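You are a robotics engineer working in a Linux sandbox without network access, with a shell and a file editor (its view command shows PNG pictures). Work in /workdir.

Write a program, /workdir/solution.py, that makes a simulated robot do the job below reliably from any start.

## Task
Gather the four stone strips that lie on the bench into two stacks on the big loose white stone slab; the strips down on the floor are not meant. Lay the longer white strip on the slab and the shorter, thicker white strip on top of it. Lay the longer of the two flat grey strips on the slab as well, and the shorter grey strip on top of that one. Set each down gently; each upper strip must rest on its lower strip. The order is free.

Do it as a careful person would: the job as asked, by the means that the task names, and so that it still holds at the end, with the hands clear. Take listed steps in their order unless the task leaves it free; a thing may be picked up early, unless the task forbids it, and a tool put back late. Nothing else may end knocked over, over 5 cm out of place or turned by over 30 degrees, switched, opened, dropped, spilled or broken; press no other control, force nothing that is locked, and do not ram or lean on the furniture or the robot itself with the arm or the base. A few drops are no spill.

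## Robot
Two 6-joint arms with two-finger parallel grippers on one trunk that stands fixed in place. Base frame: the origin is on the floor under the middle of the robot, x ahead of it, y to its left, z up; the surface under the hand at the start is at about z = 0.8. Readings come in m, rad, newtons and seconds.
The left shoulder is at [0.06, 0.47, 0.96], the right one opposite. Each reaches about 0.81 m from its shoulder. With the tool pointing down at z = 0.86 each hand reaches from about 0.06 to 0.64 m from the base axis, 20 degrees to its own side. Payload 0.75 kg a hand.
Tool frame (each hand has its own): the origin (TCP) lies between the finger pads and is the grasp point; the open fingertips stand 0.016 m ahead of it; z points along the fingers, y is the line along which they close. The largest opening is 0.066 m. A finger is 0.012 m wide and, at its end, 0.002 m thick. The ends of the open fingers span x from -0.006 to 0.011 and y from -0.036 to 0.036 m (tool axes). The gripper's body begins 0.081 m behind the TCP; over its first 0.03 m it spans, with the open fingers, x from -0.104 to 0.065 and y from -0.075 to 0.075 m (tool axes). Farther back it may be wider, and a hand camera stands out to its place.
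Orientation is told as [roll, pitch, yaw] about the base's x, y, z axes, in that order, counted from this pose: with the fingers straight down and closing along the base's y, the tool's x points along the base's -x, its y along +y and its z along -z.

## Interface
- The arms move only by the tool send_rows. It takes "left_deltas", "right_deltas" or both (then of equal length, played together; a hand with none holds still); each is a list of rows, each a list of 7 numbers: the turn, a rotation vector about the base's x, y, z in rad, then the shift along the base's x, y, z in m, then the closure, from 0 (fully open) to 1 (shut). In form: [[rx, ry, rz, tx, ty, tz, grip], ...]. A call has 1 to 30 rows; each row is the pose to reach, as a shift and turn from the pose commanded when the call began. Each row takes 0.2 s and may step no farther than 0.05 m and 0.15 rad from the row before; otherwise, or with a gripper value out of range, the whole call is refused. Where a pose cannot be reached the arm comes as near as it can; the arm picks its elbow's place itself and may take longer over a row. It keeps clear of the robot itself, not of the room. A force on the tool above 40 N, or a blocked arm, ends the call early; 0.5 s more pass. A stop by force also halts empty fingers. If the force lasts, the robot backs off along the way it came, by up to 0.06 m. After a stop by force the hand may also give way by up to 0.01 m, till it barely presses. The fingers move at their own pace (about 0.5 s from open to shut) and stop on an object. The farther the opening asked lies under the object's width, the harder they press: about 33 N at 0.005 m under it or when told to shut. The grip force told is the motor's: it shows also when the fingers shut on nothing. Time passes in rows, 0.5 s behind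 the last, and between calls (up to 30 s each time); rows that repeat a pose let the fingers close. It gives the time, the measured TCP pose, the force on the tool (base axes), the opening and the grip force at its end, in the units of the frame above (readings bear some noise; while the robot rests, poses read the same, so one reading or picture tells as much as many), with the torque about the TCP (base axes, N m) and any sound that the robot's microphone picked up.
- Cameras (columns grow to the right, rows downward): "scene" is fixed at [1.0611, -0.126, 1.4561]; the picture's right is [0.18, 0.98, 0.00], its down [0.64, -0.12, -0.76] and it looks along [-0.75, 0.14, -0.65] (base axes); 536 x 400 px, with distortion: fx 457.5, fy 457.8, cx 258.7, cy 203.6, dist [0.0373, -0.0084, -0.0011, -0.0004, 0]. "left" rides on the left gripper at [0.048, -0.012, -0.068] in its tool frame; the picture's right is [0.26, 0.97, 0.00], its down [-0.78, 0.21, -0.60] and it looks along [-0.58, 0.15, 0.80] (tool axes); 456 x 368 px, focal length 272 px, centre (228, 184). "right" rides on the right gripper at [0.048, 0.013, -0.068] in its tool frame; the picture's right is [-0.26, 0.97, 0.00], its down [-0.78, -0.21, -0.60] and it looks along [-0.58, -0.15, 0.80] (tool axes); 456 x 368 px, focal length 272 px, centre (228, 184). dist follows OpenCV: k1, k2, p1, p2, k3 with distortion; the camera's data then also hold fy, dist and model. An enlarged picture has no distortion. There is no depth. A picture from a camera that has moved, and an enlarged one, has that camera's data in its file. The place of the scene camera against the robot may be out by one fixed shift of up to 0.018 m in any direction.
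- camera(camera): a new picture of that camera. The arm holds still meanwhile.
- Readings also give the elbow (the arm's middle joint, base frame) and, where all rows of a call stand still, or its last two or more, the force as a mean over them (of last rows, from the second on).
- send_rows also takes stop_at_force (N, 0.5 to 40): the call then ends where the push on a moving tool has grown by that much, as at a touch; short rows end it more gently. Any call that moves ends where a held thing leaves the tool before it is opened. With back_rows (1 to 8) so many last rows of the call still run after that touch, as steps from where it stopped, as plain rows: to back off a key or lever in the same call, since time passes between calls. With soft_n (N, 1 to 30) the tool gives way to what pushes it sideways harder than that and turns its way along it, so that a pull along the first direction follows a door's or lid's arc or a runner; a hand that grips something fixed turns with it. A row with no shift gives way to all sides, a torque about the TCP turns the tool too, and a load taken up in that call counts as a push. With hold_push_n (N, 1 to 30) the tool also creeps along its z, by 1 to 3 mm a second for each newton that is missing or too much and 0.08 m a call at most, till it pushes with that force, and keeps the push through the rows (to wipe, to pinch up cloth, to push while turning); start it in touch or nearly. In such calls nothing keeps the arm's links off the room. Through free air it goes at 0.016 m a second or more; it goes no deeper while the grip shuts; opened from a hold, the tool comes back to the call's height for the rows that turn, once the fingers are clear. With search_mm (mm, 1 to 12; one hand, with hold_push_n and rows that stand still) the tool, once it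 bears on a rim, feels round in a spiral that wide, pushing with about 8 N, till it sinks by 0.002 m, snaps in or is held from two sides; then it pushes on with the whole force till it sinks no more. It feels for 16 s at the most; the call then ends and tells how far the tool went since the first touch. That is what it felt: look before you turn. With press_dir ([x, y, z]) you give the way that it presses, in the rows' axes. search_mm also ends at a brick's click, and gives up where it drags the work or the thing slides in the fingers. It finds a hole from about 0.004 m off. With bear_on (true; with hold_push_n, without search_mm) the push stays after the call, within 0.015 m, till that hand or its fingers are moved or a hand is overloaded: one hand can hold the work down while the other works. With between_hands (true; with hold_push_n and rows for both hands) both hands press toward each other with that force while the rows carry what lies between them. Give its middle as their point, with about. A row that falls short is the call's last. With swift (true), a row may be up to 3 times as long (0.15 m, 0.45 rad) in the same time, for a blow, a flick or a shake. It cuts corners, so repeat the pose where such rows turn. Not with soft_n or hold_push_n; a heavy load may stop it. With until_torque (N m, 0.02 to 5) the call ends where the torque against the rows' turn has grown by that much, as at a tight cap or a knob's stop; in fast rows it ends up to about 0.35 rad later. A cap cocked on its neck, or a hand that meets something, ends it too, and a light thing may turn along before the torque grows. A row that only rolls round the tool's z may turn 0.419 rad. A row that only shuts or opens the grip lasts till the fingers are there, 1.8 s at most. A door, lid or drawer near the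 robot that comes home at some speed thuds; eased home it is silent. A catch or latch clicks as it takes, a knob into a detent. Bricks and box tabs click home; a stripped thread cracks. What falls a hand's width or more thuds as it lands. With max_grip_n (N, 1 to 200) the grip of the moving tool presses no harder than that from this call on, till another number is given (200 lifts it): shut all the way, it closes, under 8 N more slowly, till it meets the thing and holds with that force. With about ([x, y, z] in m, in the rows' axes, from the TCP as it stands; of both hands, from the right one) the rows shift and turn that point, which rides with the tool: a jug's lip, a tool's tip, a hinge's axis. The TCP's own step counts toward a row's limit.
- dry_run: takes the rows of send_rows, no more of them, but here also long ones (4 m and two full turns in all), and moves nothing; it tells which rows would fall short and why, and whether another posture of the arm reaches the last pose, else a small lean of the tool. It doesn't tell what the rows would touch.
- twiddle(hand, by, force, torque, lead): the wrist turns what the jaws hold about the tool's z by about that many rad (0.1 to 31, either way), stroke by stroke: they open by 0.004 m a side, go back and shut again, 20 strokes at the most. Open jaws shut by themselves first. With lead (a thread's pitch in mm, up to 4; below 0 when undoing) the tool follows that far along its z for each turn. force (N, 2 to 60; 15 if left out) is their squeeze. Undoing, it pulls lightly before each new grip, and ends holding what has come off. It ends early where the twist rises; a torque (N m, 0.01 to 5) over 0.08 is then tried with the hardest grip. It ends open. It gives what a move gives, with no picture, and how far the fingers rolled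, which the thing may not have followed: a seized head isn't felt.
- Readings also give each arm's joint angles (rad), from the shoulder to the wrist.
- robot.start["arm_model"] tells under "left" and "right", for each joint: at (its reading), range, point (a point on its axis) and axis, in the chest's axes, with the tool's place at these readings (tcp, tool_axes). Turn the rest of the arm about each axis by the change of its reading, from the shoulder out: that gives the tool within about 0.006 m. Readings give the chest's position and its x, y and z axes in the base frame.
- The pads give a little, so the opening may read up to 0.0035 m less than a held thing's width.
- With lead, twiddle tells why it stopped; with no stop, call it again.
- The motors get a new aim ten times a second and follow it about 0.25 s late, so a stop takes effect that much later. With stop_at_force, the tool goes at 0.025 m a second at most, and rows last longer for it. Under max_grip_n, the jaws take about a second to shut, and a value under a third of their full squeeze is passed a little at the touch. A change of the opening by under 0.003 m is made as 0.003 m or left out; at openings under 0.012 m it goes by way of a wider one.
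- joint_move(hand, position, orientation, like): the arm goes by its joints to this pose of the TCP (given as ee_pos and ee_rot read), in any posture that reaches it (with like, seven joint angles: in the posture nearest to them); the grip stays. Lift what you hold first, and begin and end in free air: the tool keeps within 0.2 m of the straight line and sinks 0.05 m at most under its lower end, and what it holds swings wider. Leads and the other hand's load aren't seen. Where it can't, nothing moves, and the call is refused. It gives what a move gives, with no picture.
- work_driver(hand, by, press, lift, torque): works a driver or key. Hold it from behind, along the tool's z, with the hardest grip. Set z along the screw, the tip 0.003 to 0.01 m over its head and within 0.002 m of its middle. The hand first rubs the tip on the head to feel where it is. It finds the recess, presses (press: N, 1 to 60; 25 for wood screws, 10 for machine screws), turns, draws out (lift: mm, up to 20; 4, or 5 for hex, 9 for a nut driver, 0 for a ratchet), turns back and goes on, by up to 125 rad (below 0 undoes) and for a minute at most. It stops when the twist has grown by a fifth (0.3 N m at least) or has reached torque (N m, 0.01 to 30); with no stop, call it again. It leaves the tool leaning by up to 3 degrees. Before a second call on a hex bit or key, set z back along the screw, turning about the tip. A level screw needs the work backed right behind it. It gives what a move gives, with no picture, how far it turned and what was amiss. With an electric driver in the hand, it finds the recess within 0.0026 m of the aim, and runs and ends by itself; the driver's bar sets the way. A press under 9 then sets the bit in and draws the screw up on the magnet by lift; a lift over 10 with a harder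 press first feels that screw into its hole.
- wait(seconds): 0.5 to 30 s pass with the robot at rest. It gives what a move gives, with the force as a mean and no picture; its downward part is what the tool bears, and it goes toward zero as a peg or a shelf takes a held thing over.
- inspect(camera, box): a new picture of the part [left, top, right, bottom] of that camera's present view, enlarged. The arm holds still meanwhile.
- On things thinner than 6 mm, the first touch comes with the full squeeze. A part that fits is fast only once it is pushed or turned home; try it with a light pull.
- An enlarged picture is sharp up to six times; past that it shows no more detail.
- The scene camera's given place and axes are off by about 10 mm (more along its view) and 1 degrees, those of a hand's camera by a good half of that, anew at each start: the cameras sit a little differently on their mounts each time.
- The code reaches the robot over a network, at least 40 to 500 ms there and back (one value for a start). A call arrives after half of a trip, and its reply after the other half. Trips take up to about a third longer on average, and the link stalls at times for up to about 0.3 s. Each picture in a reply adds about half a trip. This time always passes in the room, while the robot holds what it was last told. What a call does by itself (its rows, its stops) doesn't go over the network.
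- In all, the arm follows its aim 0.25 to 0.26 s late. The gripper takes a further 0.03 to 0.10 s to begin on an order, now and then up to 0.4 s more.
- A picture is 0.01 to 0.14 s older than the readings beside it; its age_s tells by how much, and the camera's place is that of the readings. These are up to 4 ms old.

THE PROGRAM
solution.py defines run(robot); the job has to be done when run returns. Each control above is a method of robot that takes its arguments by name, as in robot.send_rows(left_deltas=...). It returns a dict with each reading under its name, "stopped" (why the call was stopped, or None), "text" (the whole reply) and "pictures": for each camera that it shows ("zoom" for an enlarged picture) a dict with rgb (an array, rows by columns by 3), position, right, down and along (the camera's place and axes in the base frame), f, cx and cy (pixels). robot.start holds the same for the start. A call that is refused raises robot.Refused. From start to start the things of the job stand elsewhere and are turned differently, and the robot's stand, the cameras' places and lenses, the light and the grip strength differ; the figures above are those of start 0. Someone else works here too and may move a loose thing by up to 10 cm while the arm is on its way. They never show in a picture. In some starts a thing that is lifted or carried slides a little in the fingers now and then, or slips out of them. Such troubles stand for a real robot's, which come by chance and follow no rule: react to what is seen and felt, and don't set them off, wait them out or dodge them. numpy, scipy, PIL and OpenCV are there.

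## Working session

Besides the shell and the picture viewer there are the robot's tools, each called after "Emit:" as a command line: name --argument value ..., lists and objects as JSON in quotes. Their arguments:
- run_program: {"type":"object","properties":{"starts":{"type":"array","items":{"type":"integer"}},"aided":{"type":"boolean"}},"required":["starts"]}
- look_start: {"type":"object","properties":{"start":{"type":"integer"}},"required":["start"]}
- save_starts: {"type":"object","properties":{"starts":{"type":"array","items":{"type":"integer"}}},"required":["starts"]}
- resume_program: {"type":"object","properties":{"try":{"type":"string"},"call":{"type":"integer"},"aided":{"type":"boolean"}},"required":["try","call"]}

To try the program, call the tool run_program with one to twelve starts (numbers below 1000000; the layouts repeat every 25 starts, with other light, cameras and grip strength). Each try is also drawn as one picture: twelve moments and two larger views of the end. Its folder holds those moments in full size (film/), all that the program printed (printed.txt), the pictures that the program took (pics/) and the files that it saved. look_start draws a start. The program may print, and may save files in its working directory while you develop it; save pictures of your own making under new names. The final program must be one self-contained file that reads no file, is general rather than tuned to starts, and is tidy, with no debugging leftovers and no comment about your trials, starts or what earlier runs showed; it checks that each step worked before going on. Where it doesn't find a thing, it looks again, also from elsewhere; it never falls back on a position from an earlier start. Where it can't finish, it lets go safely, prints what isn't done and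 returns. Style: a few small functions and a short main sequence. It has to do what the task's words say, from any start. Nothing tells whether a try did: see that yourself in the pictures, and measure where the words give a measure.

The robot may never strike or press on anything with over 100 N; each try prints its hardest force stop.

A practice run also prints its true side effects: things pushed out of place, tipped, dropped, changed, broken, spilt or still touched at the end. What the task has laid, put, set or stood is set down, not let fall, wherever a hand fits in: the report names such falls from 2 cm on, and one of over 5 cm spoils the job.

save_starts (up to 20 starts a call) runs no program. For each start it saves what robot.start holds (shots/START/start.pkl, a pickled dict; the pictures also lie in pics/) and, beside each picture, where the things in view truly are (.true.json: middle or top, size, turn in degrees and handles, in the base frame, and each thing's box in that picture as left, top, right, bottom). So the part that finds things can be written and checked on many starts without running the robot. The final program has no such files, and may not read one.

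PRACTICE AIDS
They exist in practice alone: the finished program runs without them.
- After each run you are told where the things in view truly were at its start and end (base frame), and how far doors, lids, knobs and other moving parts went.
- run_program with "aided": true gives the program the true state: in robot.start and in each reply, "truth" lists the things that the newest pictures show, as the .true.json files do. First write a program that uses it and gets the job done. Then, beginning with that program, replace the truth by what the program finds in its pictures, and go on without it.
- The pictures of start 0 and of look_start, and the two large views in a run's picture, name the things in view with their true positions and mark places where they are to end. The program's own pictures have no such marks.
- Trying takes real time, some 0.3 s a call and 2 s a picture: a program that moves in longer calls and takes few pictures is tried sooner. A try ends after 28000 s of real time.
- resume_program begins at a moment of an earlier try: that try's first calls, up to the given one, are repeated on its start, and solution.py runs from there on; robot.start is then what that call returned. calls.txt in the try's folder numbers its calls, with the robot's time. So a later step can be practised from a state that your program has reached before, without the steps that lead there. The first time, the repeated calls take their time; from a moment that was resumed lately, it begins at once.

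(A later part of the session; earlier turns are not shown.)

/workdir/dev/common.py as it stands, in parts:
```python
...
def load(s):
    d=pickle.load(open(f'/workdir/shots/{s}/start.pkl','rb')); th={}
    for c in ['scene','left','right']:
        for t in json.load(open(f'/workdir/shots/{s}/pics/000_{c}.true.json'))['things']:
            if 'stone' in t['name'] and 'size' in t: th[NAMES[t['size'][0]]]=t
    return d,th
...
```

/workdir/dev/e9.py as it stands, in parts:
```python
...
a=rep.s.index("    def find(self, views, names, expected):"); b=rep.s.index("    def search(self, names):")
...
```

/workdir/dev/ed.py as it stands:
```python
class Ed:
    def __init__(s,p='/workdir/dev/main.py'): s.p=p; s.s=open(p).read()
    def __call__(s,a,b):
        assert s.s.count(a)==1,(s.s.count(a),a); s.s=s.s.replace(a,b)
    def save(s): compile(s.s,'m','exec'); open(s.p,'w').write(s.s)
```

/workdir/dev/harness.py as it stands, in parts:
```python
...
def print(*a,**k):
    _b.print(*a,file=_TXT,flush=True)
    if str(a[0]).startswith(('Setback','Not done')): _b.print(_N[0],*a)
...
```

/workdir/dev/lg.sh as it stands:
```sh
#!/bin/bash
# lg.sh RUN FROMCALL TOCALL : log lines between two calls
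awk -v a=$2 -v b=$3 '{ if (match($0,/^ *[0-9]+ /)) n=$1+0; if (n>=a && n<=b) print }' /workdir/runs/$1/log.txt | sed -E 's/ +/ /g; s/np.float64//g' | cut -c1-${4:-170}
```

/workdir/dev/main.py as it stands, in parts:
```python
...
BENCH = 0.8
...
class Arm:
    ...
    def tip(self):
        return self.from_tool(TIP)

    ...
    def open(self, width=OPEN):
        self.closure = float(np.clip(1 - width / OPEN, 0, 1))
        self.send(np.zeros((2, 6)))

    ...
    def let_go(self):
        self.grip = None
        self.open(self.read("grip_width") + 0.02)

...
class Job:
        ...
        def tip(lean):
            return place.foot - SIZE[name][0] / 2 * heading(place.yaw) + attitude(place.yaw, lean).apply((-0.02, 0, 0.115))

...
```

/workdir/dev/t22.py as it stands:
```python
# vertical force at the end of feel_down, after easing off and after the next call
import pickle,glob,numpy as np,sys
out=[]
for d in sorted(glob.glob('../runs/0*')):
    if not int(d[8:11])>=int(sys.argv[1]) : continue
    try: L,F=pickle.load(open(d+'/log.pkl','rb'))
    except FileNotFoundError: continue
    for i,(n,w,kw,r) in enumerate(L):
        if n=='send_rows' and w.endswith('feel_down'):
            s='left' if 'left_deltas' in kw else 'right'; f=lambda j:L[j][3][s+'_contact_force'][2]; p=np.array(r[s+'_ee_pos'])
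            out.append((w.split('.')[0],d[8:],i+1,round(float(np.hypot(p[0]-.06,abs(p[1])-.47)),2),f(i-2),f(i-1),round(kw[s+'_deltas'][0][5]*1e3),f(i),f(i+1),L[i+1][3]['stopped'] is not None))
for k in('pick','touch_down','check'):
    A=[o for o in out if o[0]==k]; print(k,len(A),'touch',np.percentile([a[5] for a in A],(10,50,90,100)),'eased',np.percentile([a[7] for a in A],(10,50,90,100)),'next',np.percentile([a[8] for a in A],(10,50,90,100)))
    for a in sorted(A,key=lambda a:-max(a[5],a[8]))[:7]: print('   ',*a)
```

```bash
cd /workdir; dev/lg.sh 021_start158 25 120 190 | grep -v "carry.go\|hover\|overview"; python3 -c "
import pickle
L,F=pickle.load(open('runs/021_start158/log.pkl','rb'))
for i,(n,w,kw,r) in enumerate(L):
    if w.endswith('stand_up'): print(i+1,r['left_ee_pos'],r['left_contact_force'],r['stopped'])"
```

```text
 25 left pick.feel_down tip [0.4494 0.2093 0.7998] yaw 6.4 err [ 7. 4. -8.] [-1.8 2.1 2.9] F [-16.4 13.3 18.2] w 0.0488 
 26 left pick.feel_down tip [0.4496 0.2091 0.7997] yaw 6.4 err [-0. -0. -0.] [ 0.2 -0.2 2.9] F [-17.2 12.5 23.9] w 0.0485 
 grip Grip(name='short white', lean=(0.0), hang=(1.584792460940232e-05)) offset [ 0.0143 -0.0005 0. ] mount [ 0.0056 0.005 -0.0019]
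 TRUTH short white [0.46, 0.21, 0.869] 4.0 tilt 90 [0.853, 0.885]
 TRUTH short white [0.462, 0.209, 0.883] 4.0 tilt 91 [0.868, 0.897]
 TRUTH short white [0.482, 0.248, 0.881] 4.0 tilt 91 [0.867, 0.896]
 TRUTH short white [0.503, 0.289, 0.862] -1.0 tilt 92 [0.847, 0.877]
 TRUTH short white [0.523, 0.327, 0.851] -8.0 tilt 91 [0.837, 0.866]
 TRUTH short white [0.545, 0.364, 0.851] -15.0 tilt 92 [0.837, 0.865]
 TRUTH short white [0.546, 0.365, 0.837] -15.0 tilt 91 [0.823, 0.851]
 37 left stand_up.feel_down tip [0.5381 0.3657 0.8238] yaw -11.8 err [-1. 16. -2.] [-1.7 2.6 -4.1] F [4.5 0.5 1. ] w 0.0297 
 TRUTH short white [0.545, 0.363, 0.821] -15.0 tilt 91 [0.808, 0.835]
 38 left stand_up.feel_down tip [0.5379 0.3635 0.8084] yaw -11.6 err [1. 5. 1.] [-1.9 0.4 -5.8] F [-0.4 0.2 0.7] w 0.0297 
 TRUTH short white [0.547, 0.363, 0.814] -15.0 tilt 91 [0.8, 0.828]
 39 left stand_up.feel_down tip [0.5396 0.3635 0.8009] yaw -11.6 err [6. 6. 1.] [-0.2 0.4 -4.1] F [-17.2 4. -1.3] w 0.0297 
 40 left stand_up.feel_down tip [0.5411 0.3635 0.8001] yaw -11.8 err [ 4. -5. -2.] [1.4 0.4 2.2] F [13.1 -3. 9.9] w 0.0297 
 41 left stand_up.feel_down tip [0.5414 0.3635 0.7999] yaw -11.8 err [-2. -8. 0.] [ 0.2 -0. 2.8] F [ 7.9 -2.6 17.7] w 0.0297 
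 44 left stand_up.rise tip [0.5405 0.3607 0.8583] yaw -12.1 err [ 2. 10. -1.] [ 1.2 2.2 -2.1] F [-1.7 -0.5 -9.2] w 0.0497 
 46 left stand_up.tap.go tip [0.5387 0.351 0.8592] yaw -11.6 err [ 1. -9. 1.] [1.1 3.7 3.2] F [ 4.6 -0.6 5.3] w 0.0 
 47 left stand_up.tap.feel_down tip [0.537 0.3468 0.8462] yaw -11.6 err [4. 4. 1.] [-0.6 -0.6 -3. ] F [-0.6 0.9 4.5] w 0.0 
 48 left stand_up.tap.feel_down tip [0.5371 0.3477 0.8363] yaw -11.6 err [5. 6. 2.] [-0.5 0.3 -1.8] F [ 5.1 -1.3 6.2] w 0.0 
 49 left stand_up.tap.feel_down tip [0.5366 0.3476 0.8279] yaw -11.6 err [3. 6. 2.] [-1. 0.2 -4.3] F [ 6.5 -3.2 3.8] w 0.0 
 50 left stand_up.tap.feel_down tip [0.5367 0.3466 0.8216] yaw -12.1 err [-6. 3. -7.] [-0.9 -0.7 -3.3] F [ 4.5 -2.3 7.1] w 0.0 
 51 left stand_up.tap.feel_down tip [0.5374 0.3452 0.8188] yaw -11.8 err [-6. -2. -2.] [-0.2 -2.1 0.2] F [-4.4 -0.8 9.1] w 0.0 
 52 left stand_up.tap.feel_down tip [0.5385 0.3441 0.8174] yaw -11.8 err [-8. -5. -2.] [ 0.9 -3.3 1.6] F [-6.1 -2.1 14.2] w 0.0 
 55 left stand_up.rise tip [0.5309 0.3047 0.8514] yaw -11.6 err [ -8. 9. -22.] [ -2.4 -19.8 -8.4] F [-1.5 2.3 -8.7] w 0.0 
Setback: the short white strip lay on its side
 57 left withdraw.rise tip [0.5381 0.2996 0.9165] yaw -11.6 err [ -3. -14. 0.] [ 6.6 -3.8 4.1] F [-0.9 1.1 -8.8] w 0.02 
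 59 left withdraw.go tip [0.2313 0.2972 1.046 ] yaw -0.4 err [ 2. -38. -7.] [ 1.3 -2.8 16. ] F [10. -9. 5.6] w 0.066 
62 SURVEY {'slab': [0.39], 'long white': [0.36, 0.12, 0.36, 0.36, 0.12, 0.36], 'short white': [0.29, 0.14, 0.25, 0.29, 0.14, 0.43], 'long grey': [0.3, 0.25, 0.19, 0.21, 0.25, 0.18], 'short g
 slab [0.4022 0.0511 0.8 ] 7.1 truth [0.421, 0.04, 0.807] 7.0 tilt 0
 short white [0.529 0.3663 0.8 ] -14.5 truth [0.549, 0.363, 0.813] -15.0 tilt 90
 long white [0.4027 0.1139 0.815 ] 29.0 truth [0.422, 0.104, 0.825] -152.0 tilt 0
 short grey [ 0.3968 -0.0013 0.815 ] 27.2 truth [0.408, -0.004, 0.833] 26.0 tilt 0
=== PICK short white
 CHANGE short white 0.0 call 71
 CHANGE short white 0.0 call 75
 76 left pick.feel_down tip [0.5434 0.3622 0.8415] yaw -11.5 err [-1. -7. 1.] [ 2.2 -0.8 0.7] F [-16.6 3.9 1.1] w 0.0499 
 77 left pick.feel_down tip [0.5421 0.3624 0.8321] yaw -11.9 err [-1. -5. -6.] [ 1. -0.6 0.6] F [ 4.1 -0.9 5.8] w 0.0499 
 78 left pick.feel_down tip [0.5414 0.3624 0.8218] yaw -11.7 err [-3. -3. -2.] [ 0.2 -0.6 -0.3] F [ 4.5 -1. 6.5] w 0.0499 
 79 left pick.feel_down tip [0.5417 0.3627 0.813 ] yaw -11.6 err [-3. -4. -0.] [ 0.6 -0.3 -0.1] F [ 3.4 -1.5 6.3] w 0.0499 
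 80 left pick.feel_down tip [0.5409 0.3635 0.8057] yaw -11.2 err [ 1. -3. 6.] [-0.3 0.5 -2.1] F [-5.4 0.4 3.2] w 0.0499 
 81 left pick.feel_down tip [0.5407 0.3634 0.8035] yaw -11.6 err [ 0. 2. -1.] [-0.4 0.4 0.8] F [-14. 3.1 2.8] w 0.0499 
 82 left pick.feel_down tip [0.5447 0.3622 0.802 ] yaw -11.6 err [ -2. -12. -0.] [ 3.6 -0.8 1.5] F [-3.3 2.1 4.6] w 0.0499 
 83 left pick.feel_down tip [0.5453 0.3626 0.8001] yaw -11.7 err [-1. -5. -2.] [0.6 0.4 1.1] F [ 1.4 -0.4 8.6] w 0.0499 
 84 left pick.feel_down tip [0.5454 0.3625 0.8 ] yaw -11.6 err [-0. -0. 2.] [ 0.1 -0. 2.9] F [ 0.4 -0.3 14.2] w 0.0499 
 grip Grip(name='short white', lean=(0.0), hang=(5.134639614978731e-05)) offset [0.018 0.0061 0. ] mount [ 0.0056 0.005 -0.0019]
 TRUTH short white [0.544, 0.361, 0.846] -15.0 tilt 91 [0.828, 0.864]
 TRUTH short white [0.548, 0.36, 0.86] -15.0 tilt 91 [0.846, 0.874]
 TRUTH short white [0.544, 0.365, 0.854] -15.0 tilt 91 [0.84, 0.868]
 TRUTH short white [0.542, 0.364, 0.848] -15.0 tilt 90 [0.835, 0.862]
 90 left stand_up.feel_down tip [0.5389 0.3642 0.8354] yaw -11.5 err [ -4. -11. 3.] [-0.8 1.1 4.3] F [3.4 1.1 0.5] w 0.0297 
 TRUTH short white [0.539, 0.364, 0.836] -15.0 tilt 90 [0.823, 0.849]
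 91 left stand_up.feel_down tip [0.5358 0.3641 0.8231] yaw -11.5 err [ 2. -2. 0.] [-3.2 -0.2 -2.3] F [4.7 0. 1.1] w 0.0297 
 TRUTH short white [0.539, 0.364, 0.822] -15.0 tilt 90 [0.806, 0.838]
 92 left stand_up.feel_down tip [0.5352 0.3643 0.8091] yaw -11.8 err [ 6. 11. -2.] [-4.6 1.2 -4.7] F [-21.2 5.5 -3.4] w 0.0297 
 TRUTH short white [0.545, 0.362, 0.818] -15.0 tilt 90 [0.803, 0.832]
 93 left stand_up.feel_down tip [0.5418 0.3617 0.805 ] yaw -11.6 err [-0. -2. 2.] [ 2. -1.4 -0.5] F [-13.4 3.5 -0.5] w 0.0297 
 94 left stand_up.feel_down tip [0.5419 0.3616 0.8032] yaw -12.1 err [-5. -6. -7.] [ 2.1 -1.4 1.2] F [ 5.5 -2.7 1.2] w 0.0297 
 TRUTH short white [0.545, 0.362, 0.813] -15.0 tilt 91 [0.8, 0.826]
 95 left stand_up.feel_down tip [0.5412 0.362 0.8001] yaw -12.2 err [ 5. 4. -2.] [-0.7 0.4 -0.1] F [-4.1 0.3 7. ] w 0.0297 
 96 left stand_up.feel_down tip [0.5414 0.362 0.7999] yaw -12.1 err [-1. -5. -7.] [ 1.7 -1.1 2.8] F [-0.4 -0.5 11. ] w 0.0297 
 97 left stand_up.feel_down tip [0.5414 0.362 0.7998] yaw -12.1 err [-0. -0. -0.] [0. 0. 2.9] F [ 4.4 -1.3 13.4] w 0.0297 
100 left stand_up.rise tip [0.5426 0.3623 0.8624] yaw -11.7 err [ 5. -1. 5.] [2.4 3.6 2. ] F [-1.6 -0.8 -9. ] w 0.0497 
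102 left stand_up.tap.go tip [0.5405 0.3493 0.8573] yaw -11.5 err [ 3. -4. 3.] [2.3 1.8 1.3] F [1.6 0.3 4.9] w 0.0 
103 left stand_up.tap.feel_down tip [0.537 0.3483 0.8469] yaw -11.7 err [ 3. -5. 0.] [-1.2 0.8 -0.4] F [ 5. -0.1 5.7] w 0.0 
104 left stand_up.tap.feel_down tip [0.5382 0.3458 0.8374] yaw -11.9 err [-2. -1. -4.] [-0. -1.6 -1.1] F [-12. 4.1 2.3] w 0.0 
105 left stand_up.tap.feel_down tip [0.5368 0.3486 0.8295] yaw -11.5 err [-1. 4. 4.] [-1.4 1.2 -3.3] F [ 2.3 -1. 6.4] w 0.0 
106 left stand_up.tap.feel_down tip [0.538 0.3479 0.8259] yaw -11.5 err [-0. -0. 3.] [-0.2 0.5 -0.6] F [-3.4 1.2 11.4] w 0.0 
107 left stand_up.tap.feel_down tip [0.5387 0.3478 0.8257] yaw -11.5 err [-1. -4. 3.] [0.5 0.4 2.8] F [-10.5 3.9 11.4] w 0.0 
108 left stand_up.tap.feel_down tip [0.5393 0.3476 0.8256] yaw -11.6 err [ 1. -5. -2.] [ 0.6 -0.2 2.9] F [-3.4 1.8 15.3] w 0.0 
109 left stand_up.tap.feel_down tip [0.5393 0.3476 0.8255] yaw -11.7 err [-0. -0. -1.] [0. 0. 2.9] F [-2.5 1.7 19.9] w 0.0 
 TRUTH short white [0.539, 0.341, 0.815] -15.0 tilt 0 [0.8, 0.83]
112 left stand_up.rise tip [0.5298 0.3019 0.8594] yaw -12.1 err [-5. -4. 0.] [ 3.4 -5. -0.3] F [-1.3 0.9 -9.6] w 0.0 
Setback: the short white strip lay on its side
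114 left withdraw.rise tip [0.5367 0.298 0.9228] yaw -12.0 err [ -7. -10. 2.] [ 5.8 -2.7 1.1] F [-2. -0.7 -9.2] w 0.02 
116 left withdraw.go tip [0.2338 0.2964 1.0467] yaw -0.3 err [ -4. -36. -5.] [ 3.8 -3.6 16.7] F [ 9.4 -8.1 5.9] w 0.066 
119 SURVEY {'slab': [0.39], 'long white': [0.36, 0.07, 0.29, 0.36, 0.07, 0.36], 'short white': [0.46, 0.13, 0.48, 0.46, 0.13, 0.48], 'long grey': [0.3, 0.25, 0.18, 0.23, 0.25, 0.17], 'short 
 slab [0.4019 0.0509 0.8 ] 7.1 truth [0.421, 0.04, 0.807] 7.0 tilt 0
 long white [0.4025 0.1131 0.815 ] -150.2 truth [0.422, 0.104, 0.825] -152.0 tilt 0
 short white [0.5175 0.3487 0.8 ] 165.9 truth [0.539, 0.341, 0.815] -15.0 tilt 0
 short grey [ 0.3969 -0.0018 0.815 ] 27.1 truth [0.408, -0.004, 0.833] 26.0 tilt 0
54 [0.5365, 0.3248, 0.8158] [-12.2, 12.8, 12.8] None
111 [0.5287, 0.3065, 0.8157] [-19.4, 8.6, 2.5] None
```

```bash
cd /workdir/dev; cat > e10.py <<'E'
from ed import Ed
rep=Ed()
rep('''        arm.let_go()
        edge = np.append(arm.tip[:2], BENCH + width) + (height / 2 - 0.004) * back
''','''        edge = np.append(arm.tip[:2], BENCH + width) + (height / 2 - 0.005) * back
        arm.let_go()
''')
rep.save()
E
python3 e10.py; cp main.py main_v8.py; cat main.py harness.py > ../solution.py; cat score.py
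```

```text
# score.py RUNPREFIX : end state from the logged truth, top forces, probe effects
import pickle,sys,glob,numpy as np
N={.297:'long white',.239:'short white',.301:'long grey',.201:'short grey',.315:'slab'}
for d in sorted(glob.glob(f'../runs/{sys.argv[1]}*')):
    L,F=pickle.load(open(d+'/log.pkl','rb')); T={}; out=[]; before=None; fmax=0; probes=[]
    for name,where,kw,r in L:
        if where.startswith('check') and before is None: before=dict(T)
        for t in r.get('truth',[]) or []:
            if 'stone' in t['name'] and t.get('size') and t['size'][0] in N: T[N[t['size'][0]]]=t
        if not where.startswith('check') and before:
            probes.append(max(np.linalg.norm(np.subtract(T[n]['centre'],before[n]['centre'])) for n in before)*1e3); before=None
        if name=='send_rows': fmax=max(fmax,r[('left' if 'left_deltas' in kw else 'right')+'_contact_force'][2])
    for c in('grey','white'):
        a,b=T['long '+c],T['short '+c]; y=np.radians(a['yaw']); v=np.subtract(b['centre'],a['centre'])*1e3
        out.append(f"{c}: along {v[0]*np.cos(y)+v[1]*np.sin(y):4.0f} across {-v[0]*np.sin(y)+v[1]*np.cos(y):3.0f} dz {v[2]:3.0f} skew {(b['yaw']-a['yaw']+90)%180-90:3.0f}")
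    print(d[8:],' | '.join(out),'| Fz max',fmax,'| probe shifts',np.round(probes,0))
```

Emit:
run_program --starts '[150,152,157,159,161,162,163,164,165,166,167,168]' --aided true

```text
start 150: the program ran to its end; ended at 363 s after 208 calls; force stops 0; side effects: none; picture: runs/022_start150/film.png
truly, at the start (base frame, m): stone strip middle [0.441, 0.219, 0.81], turned 6.0 degrees; white stone slab middle [0.444, -0.022, 0.807], turned 169.0 degrees; stone strip middle [0.522, 0.31, 0.815], turned 7.0 degrees; broken stone strip middle [0.466, -0.249, 0.806], turned 10.0 degrees; broken stone strip middle [0.394, -0.345, 0.806], turned -177.0 degrees; spanner middle [0.665, 0.15, 0.804], turned 94.0 degrees; rubber stamp middle [0.45, -0.49, 0.839], turned 90.0 degrees; bench scale tare button middle [0.734, 0.095, 0.819], slid to -0.0 (shut 0.0, open 0.002)
truly, at the end (base frame, m): stone strip middle [0.426, 0.035, 0.825], turned 2.0 degrees; white stone slab middle [0.444, -0.022, 0.807], turned 169.0 degrees; stone strip middle [0.429, 0.035, 0.85], turned 1.0 degrees; broken stone strip middle [0.414, -0.092, 0.821], turned 4.0 degrees; broken stone strip middle [0.409, -0.094, 0.833], turned -175.0 degrees; rubber stamp middle [0.45, -0.49, 0.839], turned 90.0 degrees
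truly, parts that move: bench scale tare button slides from 0 (shut) to 2 (open) mm: -0 at the start, -0 to -0 on the way, -0 at the end
58 Setback: the short grey strip has been moved.

start 152: the program ran to its end; ended at 340 s after 205 calls; force stops 0; side effects: none; picture: runs/022_start152/film.png
truly, at the start (base frame, m): stone strip middle [0.477, 0.264, 0.81], turned 177.0 degrees; white stone slab middle [0.401, 0.015, 0.807], turned 177.0 degrees; stone strip middle [0.322, 0.449, 0.815], turned -81.0 degrees; broken stone strip middle [0.452, -0.193, 0.806], turned 5.0 degrees; broken stone strip middle [0.537, -0.294, 0.806], turned 160.0 degrees; rubber stamp middle [0.45, -0.44, 0.839], turned 90.0 degrees; batch card middle [0.72, -0.1, 0.801], turned 90.0 degrees
truly, at the end (base frame, m): stone strip middle [0.389, 0.06, 0.825], turned -166.0 degrees; white stone slab middle [0.401, 0.015, 0.807], turned 177.0 degrees; stone strip middle [0.394, 0.058, 0.85], turned -166.0 degrees; broken stone strip middle [0.372, -0.038, 0.821], turned 21.0 degrees; broken stone strip middle [0.372, -0.038, 0.833], turned -159.0 degrees; rubber stamp middle [0.45, -0.44, 0.839], turned 90.0 degrees
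truly, parts that move: bench scale tare button slides from 0 (shut) to 2 (open) mm: -0 at the start, -0 to -0 on the way, -0 at the end

start 157: the program ran to its end; ended at 395 s after 213 calls; force stops 0; side effects: none; picture: runs/022_start157/film.png
truly, at the start (base frame, m): stone strip middle [0.382, 0.296, 0.81], turned -174.0 degrees; white stone slab middle [0.356, 0.064, 0.807], turned 81.0 degrees; stone strip middle [0.343, 0.475, 0.815], turned -148.0 degrees; broken stone strip middle [0.499, -0.172, 0.806], turned -10.0 degrees; broken stone strip middle [0.361, -0.363, 0.806], turned -60.0 degrees; spanner middle [0.665, 0.2, 0.804], turned 94.0 degrees; rubber stamp middle [0.45, -0.44, 0.839], turned 90.0 degrees; bench scale tare button middle [0.734, 0.145, 0.819], slid to -0.0 (shut 0.0, open 0.002); spray bottle trigger middle [0.786, 0.426, 1.025], turned to -0.0 degrees (shut 0.0, open 20.0); spray bottle middle [0.78, 0.39, 0.935], turned -100.0 degrees; finished tile middle [0.59, 0.56, 0.805], turned 91.0 degrees; batch card middle [0.72, -0.1, 0.801], turned 90.0 degrees; ink pad middle [0.59, -0.41, 0.808], turned 90.0 degrees
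truly, at the end (base frame, m): stone strip middle [0.354, 0.116, 0.825], turned 125.0 degrees; white stone slab middle [0.356, 0.064, 0.807], turned 81.0 degrees; stone strip middle [0.356, 0.111, 0.85], turned 125.0 degrees; broken stone strip middle [0.322, -0.008, 0.821], turned -52.0 degrees; broken stone strip middle [0.319, -0.003, 0.833], turned -51.0 degrees; rubber stamp middle [0.45, -0.44, 0.839], turned 90.0 degrees
truly, parts that move: bench scale tare button slides from 0 (shut) to 2 (open) mm: -0 at the start, -0 to -0 on the way, -0 at the end; spray bottle trigger turns from 0 (shut) to 20 (open) degrees: -0 at the start, -0 to -0 on the way, -0 at the end

start 159: the program ran to its end; ended at 381 s after 244 calls; force stops 0; side effects: none; picture: runs/022_start159/film.png
truly, at the start (base frame, m): stone strip middle [0.492, 0.289, 0.81], turned -177.0 degrees; white stone slab middle [0.388, 0.038, 0.807], turned 88.0 degrees; stone strip middle [0.413, 0.45, 0.815], turned 86.0 degrees; broken stone strip middle [0.53, -0.178, 0.806], turned -2.0 degrees; broken stone strip middle [0.339, -0.259, 0.806], turned -14.0 degrees; spanner middle [0.665, 0.15, 0.804], turned 94.0 degrees; batch card middle [0.72, -0.15, 0.801], turned 90.0 degrees; finished tile middle [0.59, 0.51, 0.805], turned 91.0 degrees; bench scale tare button middle [0.734, 0.095, 0.819], slid to -0.0 (shut 0.0, open 0.002)
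truly, at the end (base frame, m): stone strip middle [0.378, 0.103, 0.825], turned 131.0 degrees; white stone slab middle [0.388, 0.038, 0.807], turned 88.0 degrees; stone strip middle [0.377, 0.104, 0.85], turned 130.0 degrees; broken stone strip middle [0.384, -0.046, 0.821], turned -34.0 degrees; broken stone strip middle [0.381, -0.041, 0.833], turned -33.0 degrees; rubber stamp middle [0.45, -0.49, 0.839], turned 90.0 degrees
truly, parts that move: bench scale tare button slides from 0 (shut) to 2 (open) mm: -0 at the start, -0 to -0 on the way, -0 at the end
62 Setback: the short grey strip has been moved.
76 Setback: the short grey strip has been moved.

start 161: the program ran to its end; ended at 320 s after 201 calls; force stops 1, the hardest at 48 N; side effects: none; picture: runs/022_start161/film.png
truly, at the start (base frame, m): stone strip middle [0.4, 0.25, 0.81], turned 180.0 degrees; white stone slab middle [0.404, -0.061, 0.807], turned 179.0 degrees; stone strip middle [0.303, 0.428, 0.815], turned -73.0 degrees; broken stone strip middle [0.363, -0.263, 0.806], turned 5.0 degrees; broken stone strip middle [0.331, -0.418, 0.806], turned -107.0 degrees; rubber stamp middle [0.4, -0.49, 0.839], turned 90.0 degrees; spanner middle [0.615, 0.15, 0.804], turned 94.0 degrees; ink pad middle [0.54, -0.46, 0.808], turned 90.0 degrees; batch card middle [0.67, -0.15, 0.801], turned 90.0 degrees; bench scale tare button middle [0.684, 0.095, 0.819], slid to -0.0 (shut 0.0, open 0.002); marble offcut middle [0.701, -0.023, 0.805], turned 64.0 degrees; tile crate middle [0.75, -0.37, 0.86], turned 90.0 degrees
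truly, at the end (base frame, m): stone strip middle [0.37, -0.002, 0.825], turned 172.0 degrees; white stone slab middle [0.404, -0.061, 0.807], turned 179.0 degrees; stone strip middle [0.378, -0.003, 0.85], turned -8.0 degrees; broken stone strip middle [0.372, -0.128, 0.821], turned -3.0 degrees; broken stone strip middle [0.371, -0.126, 0.833], turned 178.0 degrees; rubber stamp middle [0.4, -0.49, 0.839], turned 90.0 degrees; ink pad middle [0.54, -0.46, 0.808], turned 90.0 degrees
truly, parts that move: bench scale tare button slides from 0 (shut) to 2 (open) mm: -0 at the start, -0 to -0 on the way, -0 at the end; spray bottle trigger turns from 0 (shut) to 20 (open) degrees: -0 at the start, -0 to -0 on the way, -0 at the end

start 162: the program ran to its end; ended at 306 s after 190 calls; force stops 0; side effects: none; picture: runs/022_start162/film.png
truly, at the start (base frame, m): stone strip middle [0.393, 0.185, 0.81], turned 1.0 degrees; white stone slab middle [0.391, -0.02, 0.807], turned -7.0 degrees; stone strip middle [0.517, 0.335, 0.815], turned 174.0 degrees; broken stone strip middle [0.377, -0.227, 0.806], turned -168.0 degrees; broken stone strip middle [0.358, -0.343, 0.806], turned -17.0 degrees; spanner middle [0.665, 0.15, 0.804], turned 94.0 degrees; rubber stamp middle [0.45, -0.49, 0.839], turned 90.0 degrees; bench scale tare button middle [0.734, 0.095, 0.819], slid to -0.0 (shut 0.0, open 0.002)
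truly, at the end (base frame, m): stone strip middle [0.389, 0.042, 0.825], turned 10.0 degrees; white stone slab middle [0.391, -0.02, 0.807], turned -7.0 degrees; stone strip middle [0.385, 0.035, 0.85], turned -171.0 degrees; broken stone strip middle [0.373, -0.093, 0.821], turned -170.0 degrees; broken stone strip middle [0.366, -0.094, 0.833], turned 10.0 degrees; rubber stamp middle [0.45, -0.49, 0.839], turned 90.0 degrees
truly, parts that move: bench scale tare button slides from 0 (shut) to 2 (open) mm: -0 at the start, -0 to -0 on the way, -0 at the end

start 163: the program ran to its end; ended at 399 s after 210 calls; force stops 0; side effects: none; picture: runs/022_start163/film.png
truly, at the start (base frame, m): stone strip middle [0.356, 0.327, 0.81], turned 175.0 degrees; white stone slab middle [0.375, 0.102, 0.807], turned -10.0 degrees; stone strip middle [0.412, 0.441, 0.815], turned 12.0 degrees; broken stone strip middle [0.434, -0.182, 0.806], turned -167.0 degrees; broken stone strip middle [0.321, -0.289, 0.806], turned -160.0 degrees; batch card middle [0.67, -0.1, 0.801], turned 90.0 degrees; rubber stamp middle [0.4, -0.44, 0.839], turned 90.0 degrees; spanner middle [0.615, 0.2, 0.804], turned 94.0 degrees; marble offcut middle [0.701, 0.027, 0.805], turned 64.0 degrees; ink pad middle [0.54, -0.41, 0.808], turned 90.0 degrees
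truly, at the end (base frame, m): stone strip middle [0.369, 0.128, 0.825], turned -159.0 degrees; white stone slab middle [0.375, 0.101, 0.807], turned -10.0 degrees; stone strip middle [0.377, 0.131, 0.85], turned 21.0 degrees; broken stone strip middle [0.347, 0.025, 0.821], turned -158.0 degrees; broken stone strip middle [0.348, 0.026, 0.833], turned -159.0 degrees; rubber stamp middle [0.4, -0.44, 0.839], turned 90.0 degrees; ink pad middle [0.54, -0.41, 0.808], turned 90.0 degrees
truly, parts that move: bench scale tare button slides from 0 (shut) to 2 (open) mm: -0 at the start, -0 to -0 on the way, -0 at the end; spray bottle trigger turns from 0 (shut) to 20 (open) degrees: -0 at the start, -0 to -0 on the way, -0 at the end

start 164: the program ran to its end; ended at 383 s after 239 calls; force stops 0; side effects: none; picture: runs/022_start164/film.png
truly, at the start (base frame, m): stone strip middle [0.447, 0.231, 0.81], turned 173.0 degrees; white stone slab middle [0.394, -0.061, 0.807], turned 1.0 degrees; stone strip middle [0.368, 0.324, 0.815], turned 165.0 degrees; broken stone strip middle [0.393, -0.272, 0.806], turned 4.0 degrees; broken stone strip middle [0.382, -0.426, 0.806], turned -146.0 degrees; spanner middle [0.665, 0.1, 0.804], turned 94.0 degrees; rubber stamp middle [0.45, -0.54, 0.839], turned 90.0 degrees; bench scale tare button middle [0.734, 0.045, 0.819], slid to -0.0 (shut 0.0, open 0.002); finished tile middle [0.59, 0.46, 0.805], turned 91.0 degrees; spray bottle middle [0.78, 0.29, 0.935], turned -100.0 degrees; spray bottle trigger middle [0.786, 0.326, 1.025], turned to -0.0 degrees (shut 0.0, open 20.0)
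truly, at the end (base frame, m): stone strip middle [0.379, 0.008, 0.825], turned 155.0 degrees; white stone slab middle [0.394, -0.061, 0.807], turned 1.0 degrees; stone strip middle [0.38, 0.005, 0.85], turned 155.0 degrees; broken stone strip middle [0.378, -0.097, 0.821], turned -18.0 degrees; broken stone strip middle [0.377, -0.093, 0.833], turned 162.0 degrees; rubber stamp middle [0.45, -0.54, 0.839], turned 90.0 degrees
truly, parts that move: bench scale tare button slides from 0 (shut) to 2 (open) mm: -0 at the start, -0 to -0 on the way, -0 at the end; spray bottle trigger turns from 0 (shut) to 20 (open) degrees: -0 at the start, -0 to -0 on the way, -0 at the end
56 Setback: the short grey strip has been moved.

start 165: the program ran to its end; ended at 374 s after 231 calls; force stops 0; side effects: none; picture: runs/022_start165/film.png
truly, at the start (base frame, m): stone strip middle [0.389, 0.321, 0.81], turned -166.0 degrees; white stone slab middle [0.432, 0.117, 0.807], turned 178.0 degrees; stone strip middle [0.457, 0.414, 0.815], turned 179.0 degrees; broken stone strip middle [0.402, -0.174, 0.806], turned -5.0 degrees; broken stone strip middle [0.358, -0.297, 0.806], turned -176.0 degrees; finished tile middle [0.59, 0.56, 0.805], turned 91.0 degrees; spray bottle middle [0.78, 0.39, 0.935], turned -100.0 degrees; spanner middle [0.665, 0.2, 0.804], turned 94.0 degrees; wax block middle [0.73, 0.55, 0.815], turned 94.0 degrees; scored tile middle [0.59, 0.72, 0.805], turned 87.0 degrees; felt buffing block middle [0.8, 0.55, 0.818], turned 84.0 degrees; grease-spotted tile middle [0.37, 0.75, 0.805], turned 90.0 degrees; bench scale middle [0.82, 0.2, 0.809], turned -90.0 degrees
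truly, at the end (base frame, m): stone strip middle [0.412, 0.164, 0.825], turned -152.0 degrees; white stone slab middle [0.432, 0.117, 0.807], turned 178.0 degrees; stone strip middle [0.408, 0.162, 0.85], turned -152.0 degrees; broken stone strip middle [0.377, 0.053, 0.821], turned 28.0 degrees; broken stone strip middle [0.381, 0.056, 0.833], turned -152.0 degrees; rubber stamp middle [0.45, -0.44, 0.839], turned 90.0 degrees
126 Setback: the long white strip slipped out of the fingers.

start 166: the program ran to its end; ended at 450 s after 240 calls; force stops 0; side effects: none; picture: runs/022_start166/film.png
truly, at the start (base frame, m): stone strip middle [0.52, 0.292, 0.81], turned -4.0 degrees; white stone slab middle [0.496, 0.08, 0.807], turned -14.0 degrees; stone strip middle [0.408, 0.442, 0.815], turned -43.0 degrees; broken stone strip middle [0.58, -0.161, 0.806], turned 2.0 degrees; broken stone strip middle [0.428, -0.309, 0.806], turned -80.0 degrees; rubber stamp middle [0.5, -0.44, 0.839], turned 90.0 degrees; spanner middle [0.715, 0.2, 0.804], turned 94.0 degrees
truly, at the end (base frame, m): stone strip middle [0.474, 0.141, 0.825], turned 19.0 degrees; white stone slab middle [0.496, 0.08, 0.807], turned -14.0 degrees; stone strip middle [0.47, 0.138, 0.85], turned 20.0 degrees; broken stone strip middle [0.42, 0.041, 0.821], turned 15.0 degrees; broken stone strip middle [0.42, 0.042, 0.833], turned -164.0 degrees; rubber stamp middle [0.5, -0.44, 0.839], turned 90.0 degrees
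truly, parts that move: bench scale tare button slides from 0 (shut) to 2 (open) mm: -0 at the start, -0 to -0 on the way, -0 at the end
139 Setback: the long white strip has been moved.

start 167: the program ran to its end; ended at 358 s after 216 calls; force stops 0; side effects: none; picture: runs/022_start167/film.png
truly, at the start (base frame, m): stone strip middle [0.369, 0.243, 0.81], turned 176.0 degrees; white stone slab middle [0.444, 0.006, 0.807], turned -2.0 degrees; stone strip middle [0.357, 0.438, 0.815], turned -169.0 degrees; broken stone strip middle [0.45, -0.21, 0.806], turned -180.0 degrees; broken stone strip middle [0.313, -0.341, 0.806], turned 81.0 degrees; rubber stamp middle [0.45, -0.49, 0.839], turned 90.0 degrees; spanner middle [0.665, 0.15, 0.804], turned 94.0 degrees
truly, at the end (base frame, m): stone strip middle [0.429, 0.074, 0.825], turned -169.0 degrees; white stone slab middle [0.445, 0.006, 0.807], turned -2.0 degrees; stone strip middle [0.43, 0.071, 0.85], turned -169.0 degrees; broken stone strip middle [0.423, -0.068, 0.821], turned -165.0 degrees; broken stone strip middle [0.427, -0.067, 0.833], turned 14.0 degrees; rubber stamp middle [0.45, -0.49, 0.839], turned 90.0 degrees
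truly, parts that move: bench scale tare button slides from 0 (shut) to 2 (open) mm: -0 at the start, -0 to -0 on the way, -0 at the end
113 Setback: the long white strip has been moved.

start 168: the program ran to its end; ended at 458 s after 219 calls; force stops 0; side effects: none; picture: runs/022_start168/film.png
truly, at the start (base frame, m): stone strip middle [0.363, 0.3, 0.81], turned -16.0 degrees; white stone slab middle [0.457, 0.052, 0.807], turned 80.0 degrees; stone strip middle [0.475, 0.5, 0.815], turned -93.0 degrees; broken stone strip middle [0.494, -0.175, 0.806], turned 5.0 degrees; broken stone strip middle [0.39, -0.286, 0.806], turned 1.0 degrees; spanner middle [0.665, 0.2, 0.804], turned 94.0 degrees; bench scale tare button middle [0.734, 0.145, 0.819], slid to -0.0 (shut 0.0, open 0.002); spray bottle middle [0.78, 0.39, 0.935], turned -100.0 degrees; finished tile middle [0.59, 0.56, 0.805], turned 91.0 degrees; spray bottle trigger middle [0.786, 0.426, 1.025], turned to -0.0 degrees (shut 0.0, open 20.0); rubber stamp middle [0.45, -0.44, 0.839], turned 90.0 degrees; batch card middle [0.72, -0.1, 0.801], turned 90.0 degrees
truly, at the end (base frame, m): stone strip middle [0.412, 0.106, 0.825], turned 40.0 degrees; white stone slab middle [0.457, 0.052, 0.807], turned 80.0 degrees; stone strip middle [0.42, 0.113, 0.85], turned -139.0 degrees; broken stone strip middle [0.422, -0.005, 0.821], turned 36.0 degrees; broken stone strip middle [0.417, -0.01, 0.833], turned 36.0 degrees; rubber stamp middle [0.45, -0.44, 0.839], turned 90.0 degrees
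truly, parts that move: bench scale tare button slides from 0 (shut) to 2 (open) mm: -0 at the start, -0 to -0 on the way, -0 at the end; spray bottle trigger turns from 0 (shut) to 20 (open) degrees: -0 at the start, -0 to -0 on the way, -0 at the end
119 Setback: the long white strip has been moved.
```

```bash
cd /workdir/dev; python3 score.py 022; python3 t22.py 22; cd ..; grep -n "passed its limit" runs/022_start161/log.txt | cut -c1-200; grep -c search runs/022*/log.txt
```

```text
022_start150 grey: along   -5 across  -2 dz  12 skew   1 | white: along    3 across  -0 dz  25 skew  -1 | Fz max 20.0 | probe shifts [1. 0.]
022_start152 grey: along    0 across   0 dz  12 skew   0 | white: along   -4 across   3 dz  25 skew   0 | Fz max 32.8 | probe shifts [0. 0.]
022_start157 grey: along   -6 across   1 dz  12 skew   1 | white: along   -5 across   1 dz  25 skew   0 | Fz max 29.6 | probe shifts [0. 0.]
022_start159 grey: along   -5 across   2 dz  12 skew   1 | white: along    1 across   0 dz  25 skew  -1 | Fz max 25.7 | probe shifts [2. 1.]
022_start161 grey: along   -1 across   2 dz  12 skew   1 | white: along   -8 across  -0 dz  25 skew   0 | Fz max 22.7 | probe shifts [0. 1.]
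022_start162 grey: along    7 across  -0 dz  12 skew   0 | white: along   -5 across  -6 dz  25 skew  -1 | Fz max 23.2 | probe shifts [1. 5.]
022_start163 grey: along   -1 across  -1 dz  12 skew  -1 | white: along   -9 across   0 dz  25 skew   0 | Fz max 26.2 | probe shifts [1. 0.]
022_start164 grey: along   -2 across   3 dz  12 skew   0 | white: along   -2 across   2 dz  25 skew   0 | Fz max 20.1 | probe shifts [4. 1. 3.]
022_start165 grey: along    5 across   1 dz  12 skew   0 | white: along    4 across  -0 dz  25 skew   0 | Fz max 19.9 | probe shifts [1. 0.]
022_start166 grey: along    0 across   1 dz  12 skew   1 | white: along   -5 across  -2 dz  25 skew   1 | Fz max 22.1 | probe shifts [2. 0.]
022_start167 grey: along   -4 across   0 dz  12 skew  -1 | white: along   -0 across   3 dz  25 skew   0 | Fz max 29.6 | probe shifts [1. 1.]
022_start168 grey: along   -7 across  -1 dz  12 skew   0 | white: along   11 across   0 dz  25 skew   1 | Fz max 21.3 | probe shifts [3. 0.]
166:158 left pick.feel_down               tip [0.2994 0.4149 0.8027] yaw -71.8 err [-6.  5.  6.] [-1.9  0.6  2.8] F [-2.9  2.   6.9] w 0.0499 stopped in row 4 (left hand): the force on the tool passed
runs/022_start150/log.txt:0
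runs/022_start152/log.txt:0
runs/022_start157/log.txt:0
runs/022_start159/log.txt:0
runs/022_start161/log.txt:0
runs/022_start162/log.txt:0
runs/022_start163/log.txt:0
runs/022_start164/log.txt:0
runs/022_start165/log.txt:0
runs/022_start166/log.txt:0
runs/022_start167/log.txt:0
runs/022_start168/log.txt:0Traceback (most recent call last):
  File "/workdir/dev/t22.py", line 13, in <module>
    A=[o for o in out if o[0]==k]; print(k,len(A),'touch',np.percentile([a[5] for a in A],(10,50,90,100)),'eased',np.percentile([a[7] for a in A],(10,50,90,100)),'next',np.percentile([a[8] for a in A],(10,50,90,100)))
                                                          ~~~~~~~~~~~~~^^^^^^^^^^^^^^^^^^^^^^^^^^^^^^^^^^
    return _quantile_unchecked(
        a, q, axis, out, overwrite_input, method, keepdims, weights)
    return _ureduce(a,
                    func=_quantile_ureduce_func,
    ...<5 lines>...
                    overwrite_input=overwrite_input,
                    method=method)
    r = func(a, **kwargs)
    result = _quantile(arr,
                       quantiles=q,
    ...<2 lines>...
                       out=out,
                       weights=wgt)
    slices_having_nans = np.isnan(arr[-1, ...])
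                                  ~~~^^^^^^^^^
IndexError: index -1 is out of bounds for axis 0 with size 0
```

```bash
cd /workdir; dev/lg.sh 022_start161 150 162 230; python3 - <<'E'
import pickle,numpy as np,glob
np.set_printoptions(suppress=True,linewidth=220,precision=4)
# all feel_down sequences: the last three force readings against reach
rows=[]
for d in sorted(glob.glob('runs/022*'))+sorted(glob.glob('runs/019*')):
    L,F=pickle.load(open(d+'/log.pkl','rb')); seq=[]
    for i,(n,w,kw,r) in enumerate(L):
        if n=='send_rows' and w.endswith('feel_down.move'):
            s='left' if 'left_deltas' in kw else 'right'; p=np.array(r[s+'_ee_pos'])
            seq.append((p[2],r[s+'_contact_force'][2],kw[s+'_deltas'][-1][5],np.hypot(p[0]-.06,abs(p[1])-.47),w.split('.')[0]))
        elif seq:
            if len(seq)>3 and seq[-1][3]<.36: print(d[5:],seq[-1][4],round(seq[-1][3],2),' | '.join(f"{(a[0]-b[0])*1e3:.1f}/{-b[2]*1e3:.1f} {b[1]:.0f}N" for a,b in zip(seq[-5:],seq[-5:][1:])))
            seq=[]
E
```

```text
152 left pick.feel_down tip [0.3011 0.4142 0.847 ] yaw -72.4 err [-1. -2. -1.] [-0.2 -0.1 -0.2] F [-0.2 -1.8 7.8] w 0.0497 
153 left pick.feel_down tip [0.3008 0.4141 0.8364] yaw -72.3 err [-2. -1. -0.] [-0.5 -0.1 -0.6] F [ 0.5 -0.8 6.9] w 0.0497 
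154 left pick.feel_down tip [0.3011 0.4145 0.827 ] yaw -72.3 err [-1. -2. 1.] [-0.2 0.2 0.6] F [1.2 0.9 8.1] w 0.0497 
155 left pick.feel_down tip [0.3006 0.4132 0.8154] yaw -72.1 err [2. 8. 2.] [-0.7 -1.1 -1.6] F [1.3 2.5 8.2] w 0.0497 
156 left pick.feel_down tip [0.2999 0.4139 0.8069] yaw -72.3 err [ 0. 9. -3.] [-1.5 -0.4 -2.3] F [-0.2 0.2 6.1] w 0.0497 
157 left pick.feel_down tip [0.2993 0.4146 0.8029] yaw -72.6 err [ 0. 9. -8.] [-2. 0.3 -1. ] F [-0.3 -0.5 10.8] w 0.0499 
158 left pick.feel_down tip [0.2994 0.4149 0.8027] yaw -71.8 err [-6. 5. 6.] [-1.9 0.6 2.8] F [-2.9 2. 6.9] w 0.0499 stopped in row 4 (left hand): the force on the tool passed its limit at 48 N (the readings are from after the sto
 TRUTH short white [0.299, 0.427, 0.815] -73.0 tilt 2 [0.8, 0.831]
 grip Grip(name='short white', lean=(0.3490658503988659), hang=(0.0027497879920094226)) offset [0.0417 0.0154 0. ] mount [-0.001 0.0011 0.0025]
 TRUTH short white [0.302, 0.424, 0.855] -74.0 tilt 2 [0.838, 0.872]
160 left carry.go tip [0.3016 0.4147 0.8415] yaw -72.3 err [-2. 8. -3.] [ 0.3 0.5 -3.2] F [ 1.4 1.1 -15.9] w 0.0257 
 TRUTH short white [0.312, 0.378, 0.858] -73.0 tilt 2 [0.842, 0.874]
161 left carry.go tip [0.3115 0.3694 0.8443] yaw -72.0 err [11. 2. 6.] [ 0.8 1.6 -0.4] F [-10.9 2.6 -1.7] w 0.0257 
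 TRUTH short white [0.321, 0.33, 0.858] -73.0 tilt 2 [0.84, 0.875]
162 left carry.go tip [0.3212 0.3222 0.8436] yaw -72.5 err [ 5. -5. -1.] [ 1. 0.8 -1.1] F [-10.9 4.9 -1.6] w 0.0257 
 TRUTH short white [0.331, 0.282, 0.856] -74.0 tilt 2 [0.839, 0.874]
022_start152 pick 0.26 3.7/3.1 7N | 2.5/3.0 13N | 0.0/3.0 16N | 0.0/4.7 33N
022_start157 pick 0.32 12.3/12.1 6N | 6.7/6.7 7N | 5.7/5.3 6N | 0.9/4.7 22N
022_start157 pick 0.29 8.7/8.8 7N | 5.1/5.3 8N | 2.6/4.9 20N | 0.1/3.0 30N
022_start159 pick 0.36 7.4/7.0 6N | 5.0/5.4 7N | 3.1/4.8 11N | 0.1/3.0 19N
022_start159 pick 0.35 13.8/13.4 6N | 10.1/10.4 7N | 6.1/6.5 11N | 0.5/6.1 26N
022_start161 pick 0.28 7.7/8.4 7N | 4.2/1.1 4N | 2.9/7.8 16N | 0.1/0.6 23N
022_start161 pick 0.24 11.6/10.2 8N | 8.5/7.8 6N | 4.0/5.3 11N | 0.2/4.0 7N
022_start162 pick 0.33 6.0/5.7 7N | 3.7/3.3 5N | 4.7/5.0 8N | 0.4/3.7 23N
022_start163 pick 0.33 7.9/7.5 8N | 4.1/3.6 7N | 3.3/3.5 7N | 0.4/4.9 21N
022_start163 pick 0.34 3.0/3.7 6N | 2.5/4.4 14N | 0.0/0.3 16N | 0.1/3.0 26N
022_start163 pick 0.36 13.6/14.0 6N | 14.9/13.6 6N | 8.7/9.0 7N | 1.7/7.6 24N
022_start164 pick 0.35 4.9/4.0 5N | 2.2/3.4 6N | 0.9/3.1 8N | 0.1/2.4 20N
022_start165 pick 0.35 11.1/11.5 4N | 5.1/2.5 6N | 3.8/7.2 4N | 0.8/3.0 16N
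022_start166 pick 0.35 13.0/13.2 6N | 10.5/10.3 6N | 6.8/5.5 4N | 0.2/6.2 22N
022_start167 pick 0.29 8.6/5.3 4N | 5.8/8.9 7N | 2.4/4.2 22N | 0.0/3.0 30N
022_start167 pick 0.31 7.2/7.3 7N | 5.5/4.5 3N | 4.3/6.4 13N | 0.4/0.6 24N
019_start151 pick 0.3 8.0/8.3 8N | 4.0/1.2 4N | 3.2/7.5 12N | 0.1/3.0 26N
019_start151 pick 0.24 11.5/10.5 8N | 7.1/5.4 7N | 4.3/6.9 20N | 0.1/3.4 32N
019_start152 pick 0.26 11.4/9.7 6N | 4.8/3.3 3N | 3.4/7.5 16N | -0.1/0.7 26N
019_start154 pick 0.35 12.7/12.4 6N | 7.0/4.0 4N | 5.0/8.7 6N | 1.3/1.4 15N
019_start154 pick 0.33 8.7/8.0 6N | 6.6/7.0 6N | 3.2/1.3 5N | 1.2/7.1 18N
019_start155 pick 0.32 13.7/13.3 6N | 8.6/8.6 6N | 3.5/6.7 18N | 0.5/0.6 26N
019_start156 pick 0.33 12.5/12.8 7N | 9.4/8.8 7N | 5.0/2.2 4N | 0.7/8.8 19N
019_start157 pick 0.32 12.0/12.0 7N | 6.4/3.3 3N | 4.4/9.0 13N | 0.2/0.7 23N
019_start158 pick 0.35 11.3/11.6 7N | 7.6/6.2 5N | 5.2/5.6 6N | 0.9/5.5 24N
019_start159 pick 0.36 9.8/10.0 6N | 5.1/1.8 4N | 3.3/4.1 5N | 0.4/7.3 17N
019_start161 pick 0.28 11.8/13.0 7N | 6.1/5.8 6N | 4.0/4.5 6N | 0.0/3.6 22N
019_start161 pick 0.25 9.2/8.8 8N | 5.2/4.3 5N | 2.6/3.6 15N | 0.1/4.6 33N
019_start161 pick 0.26 12.8/12.3 8N | 10.0/9.4 6N | 4.5/6.4 12N | 0.1/4.3 37N
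019_start161 pick 0.26 12.5/13.1 8N | 10.5/9.6 6N | 5.3/2.9 5N | 0.2/5.0 27N
```

```bash
cd /workdir; cat > dev/t24.py <<'E'
import pickle,numpy as np,glob
np.set_printoptions(suppress=True,linewidth=220,precision=4)
S=[]
for d in sum((sorted(glob.glob(f'runs/{p}*')) for p in('022','019','011','010','009')),[]):
    L,F=pickle.load(open(d+'/log.pkl','rb')); seq=[]
    for i,(n,w,kw,r) in enumerate(L):
        if n=='send_rows' and w.endswith('feel_down.move'):
            s='left' if 'left_deltas' in kw else 'right'; p=np.array(r[s+'_ee_pos'])
            seq.append((p[2],r[s+'_contact_force'][2],np.hypot(p[0]-.06,abs(p[1])-.47)))
        elif seq: S.append((d,i,np.array(seq))); seq=[]
free=[];touch=[]
for d,i,A in S:
    for k in range(1,len(A)):
        (free if A[k,0]-A[-1,0]>.0012 else touch).append((A[k,1],A[k,1]-A[:k,1].max(),A[k,1]-A[k-1,1],A[k,2]))
        if A[k,0]-A[-1,0]>.0012 and A[k,1]>11: print(d,i,k,A[:,1],((A[:,0]-A[-1,0])*1e3).round(1))
free=np.array(free); print(len(free),np.percentile(free,(50,90,99,100),axis=0))
E
python3 dev/t24.py
```

```text
runs/019_start151 40 2 [ 2.1  3.3 13.7 14.5 18.1 22.9] [10.9  5.8  1.5  1.1  0.5  0. ]
runs/019_start159 258 2 [ 6.6  9.4 13.4 14.4  9.7 17.3] [30.6 19.  13.2 10.4  1.7  0. ]
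runs/019_start159 258 3 [ 6.6  9.4 13.4 14.4  9.7 17.3] [30.6 19.  13.2 10.4  1.7  0. ]
1162 [[ 4.9    -0.5    -0.1     0.4778]
 [ 6.6     2.6     3.      0.5626]
 [ 8.2     7.7     7.7     0.5884]
 [14.4    10.4    10.4     0.6029]]
```

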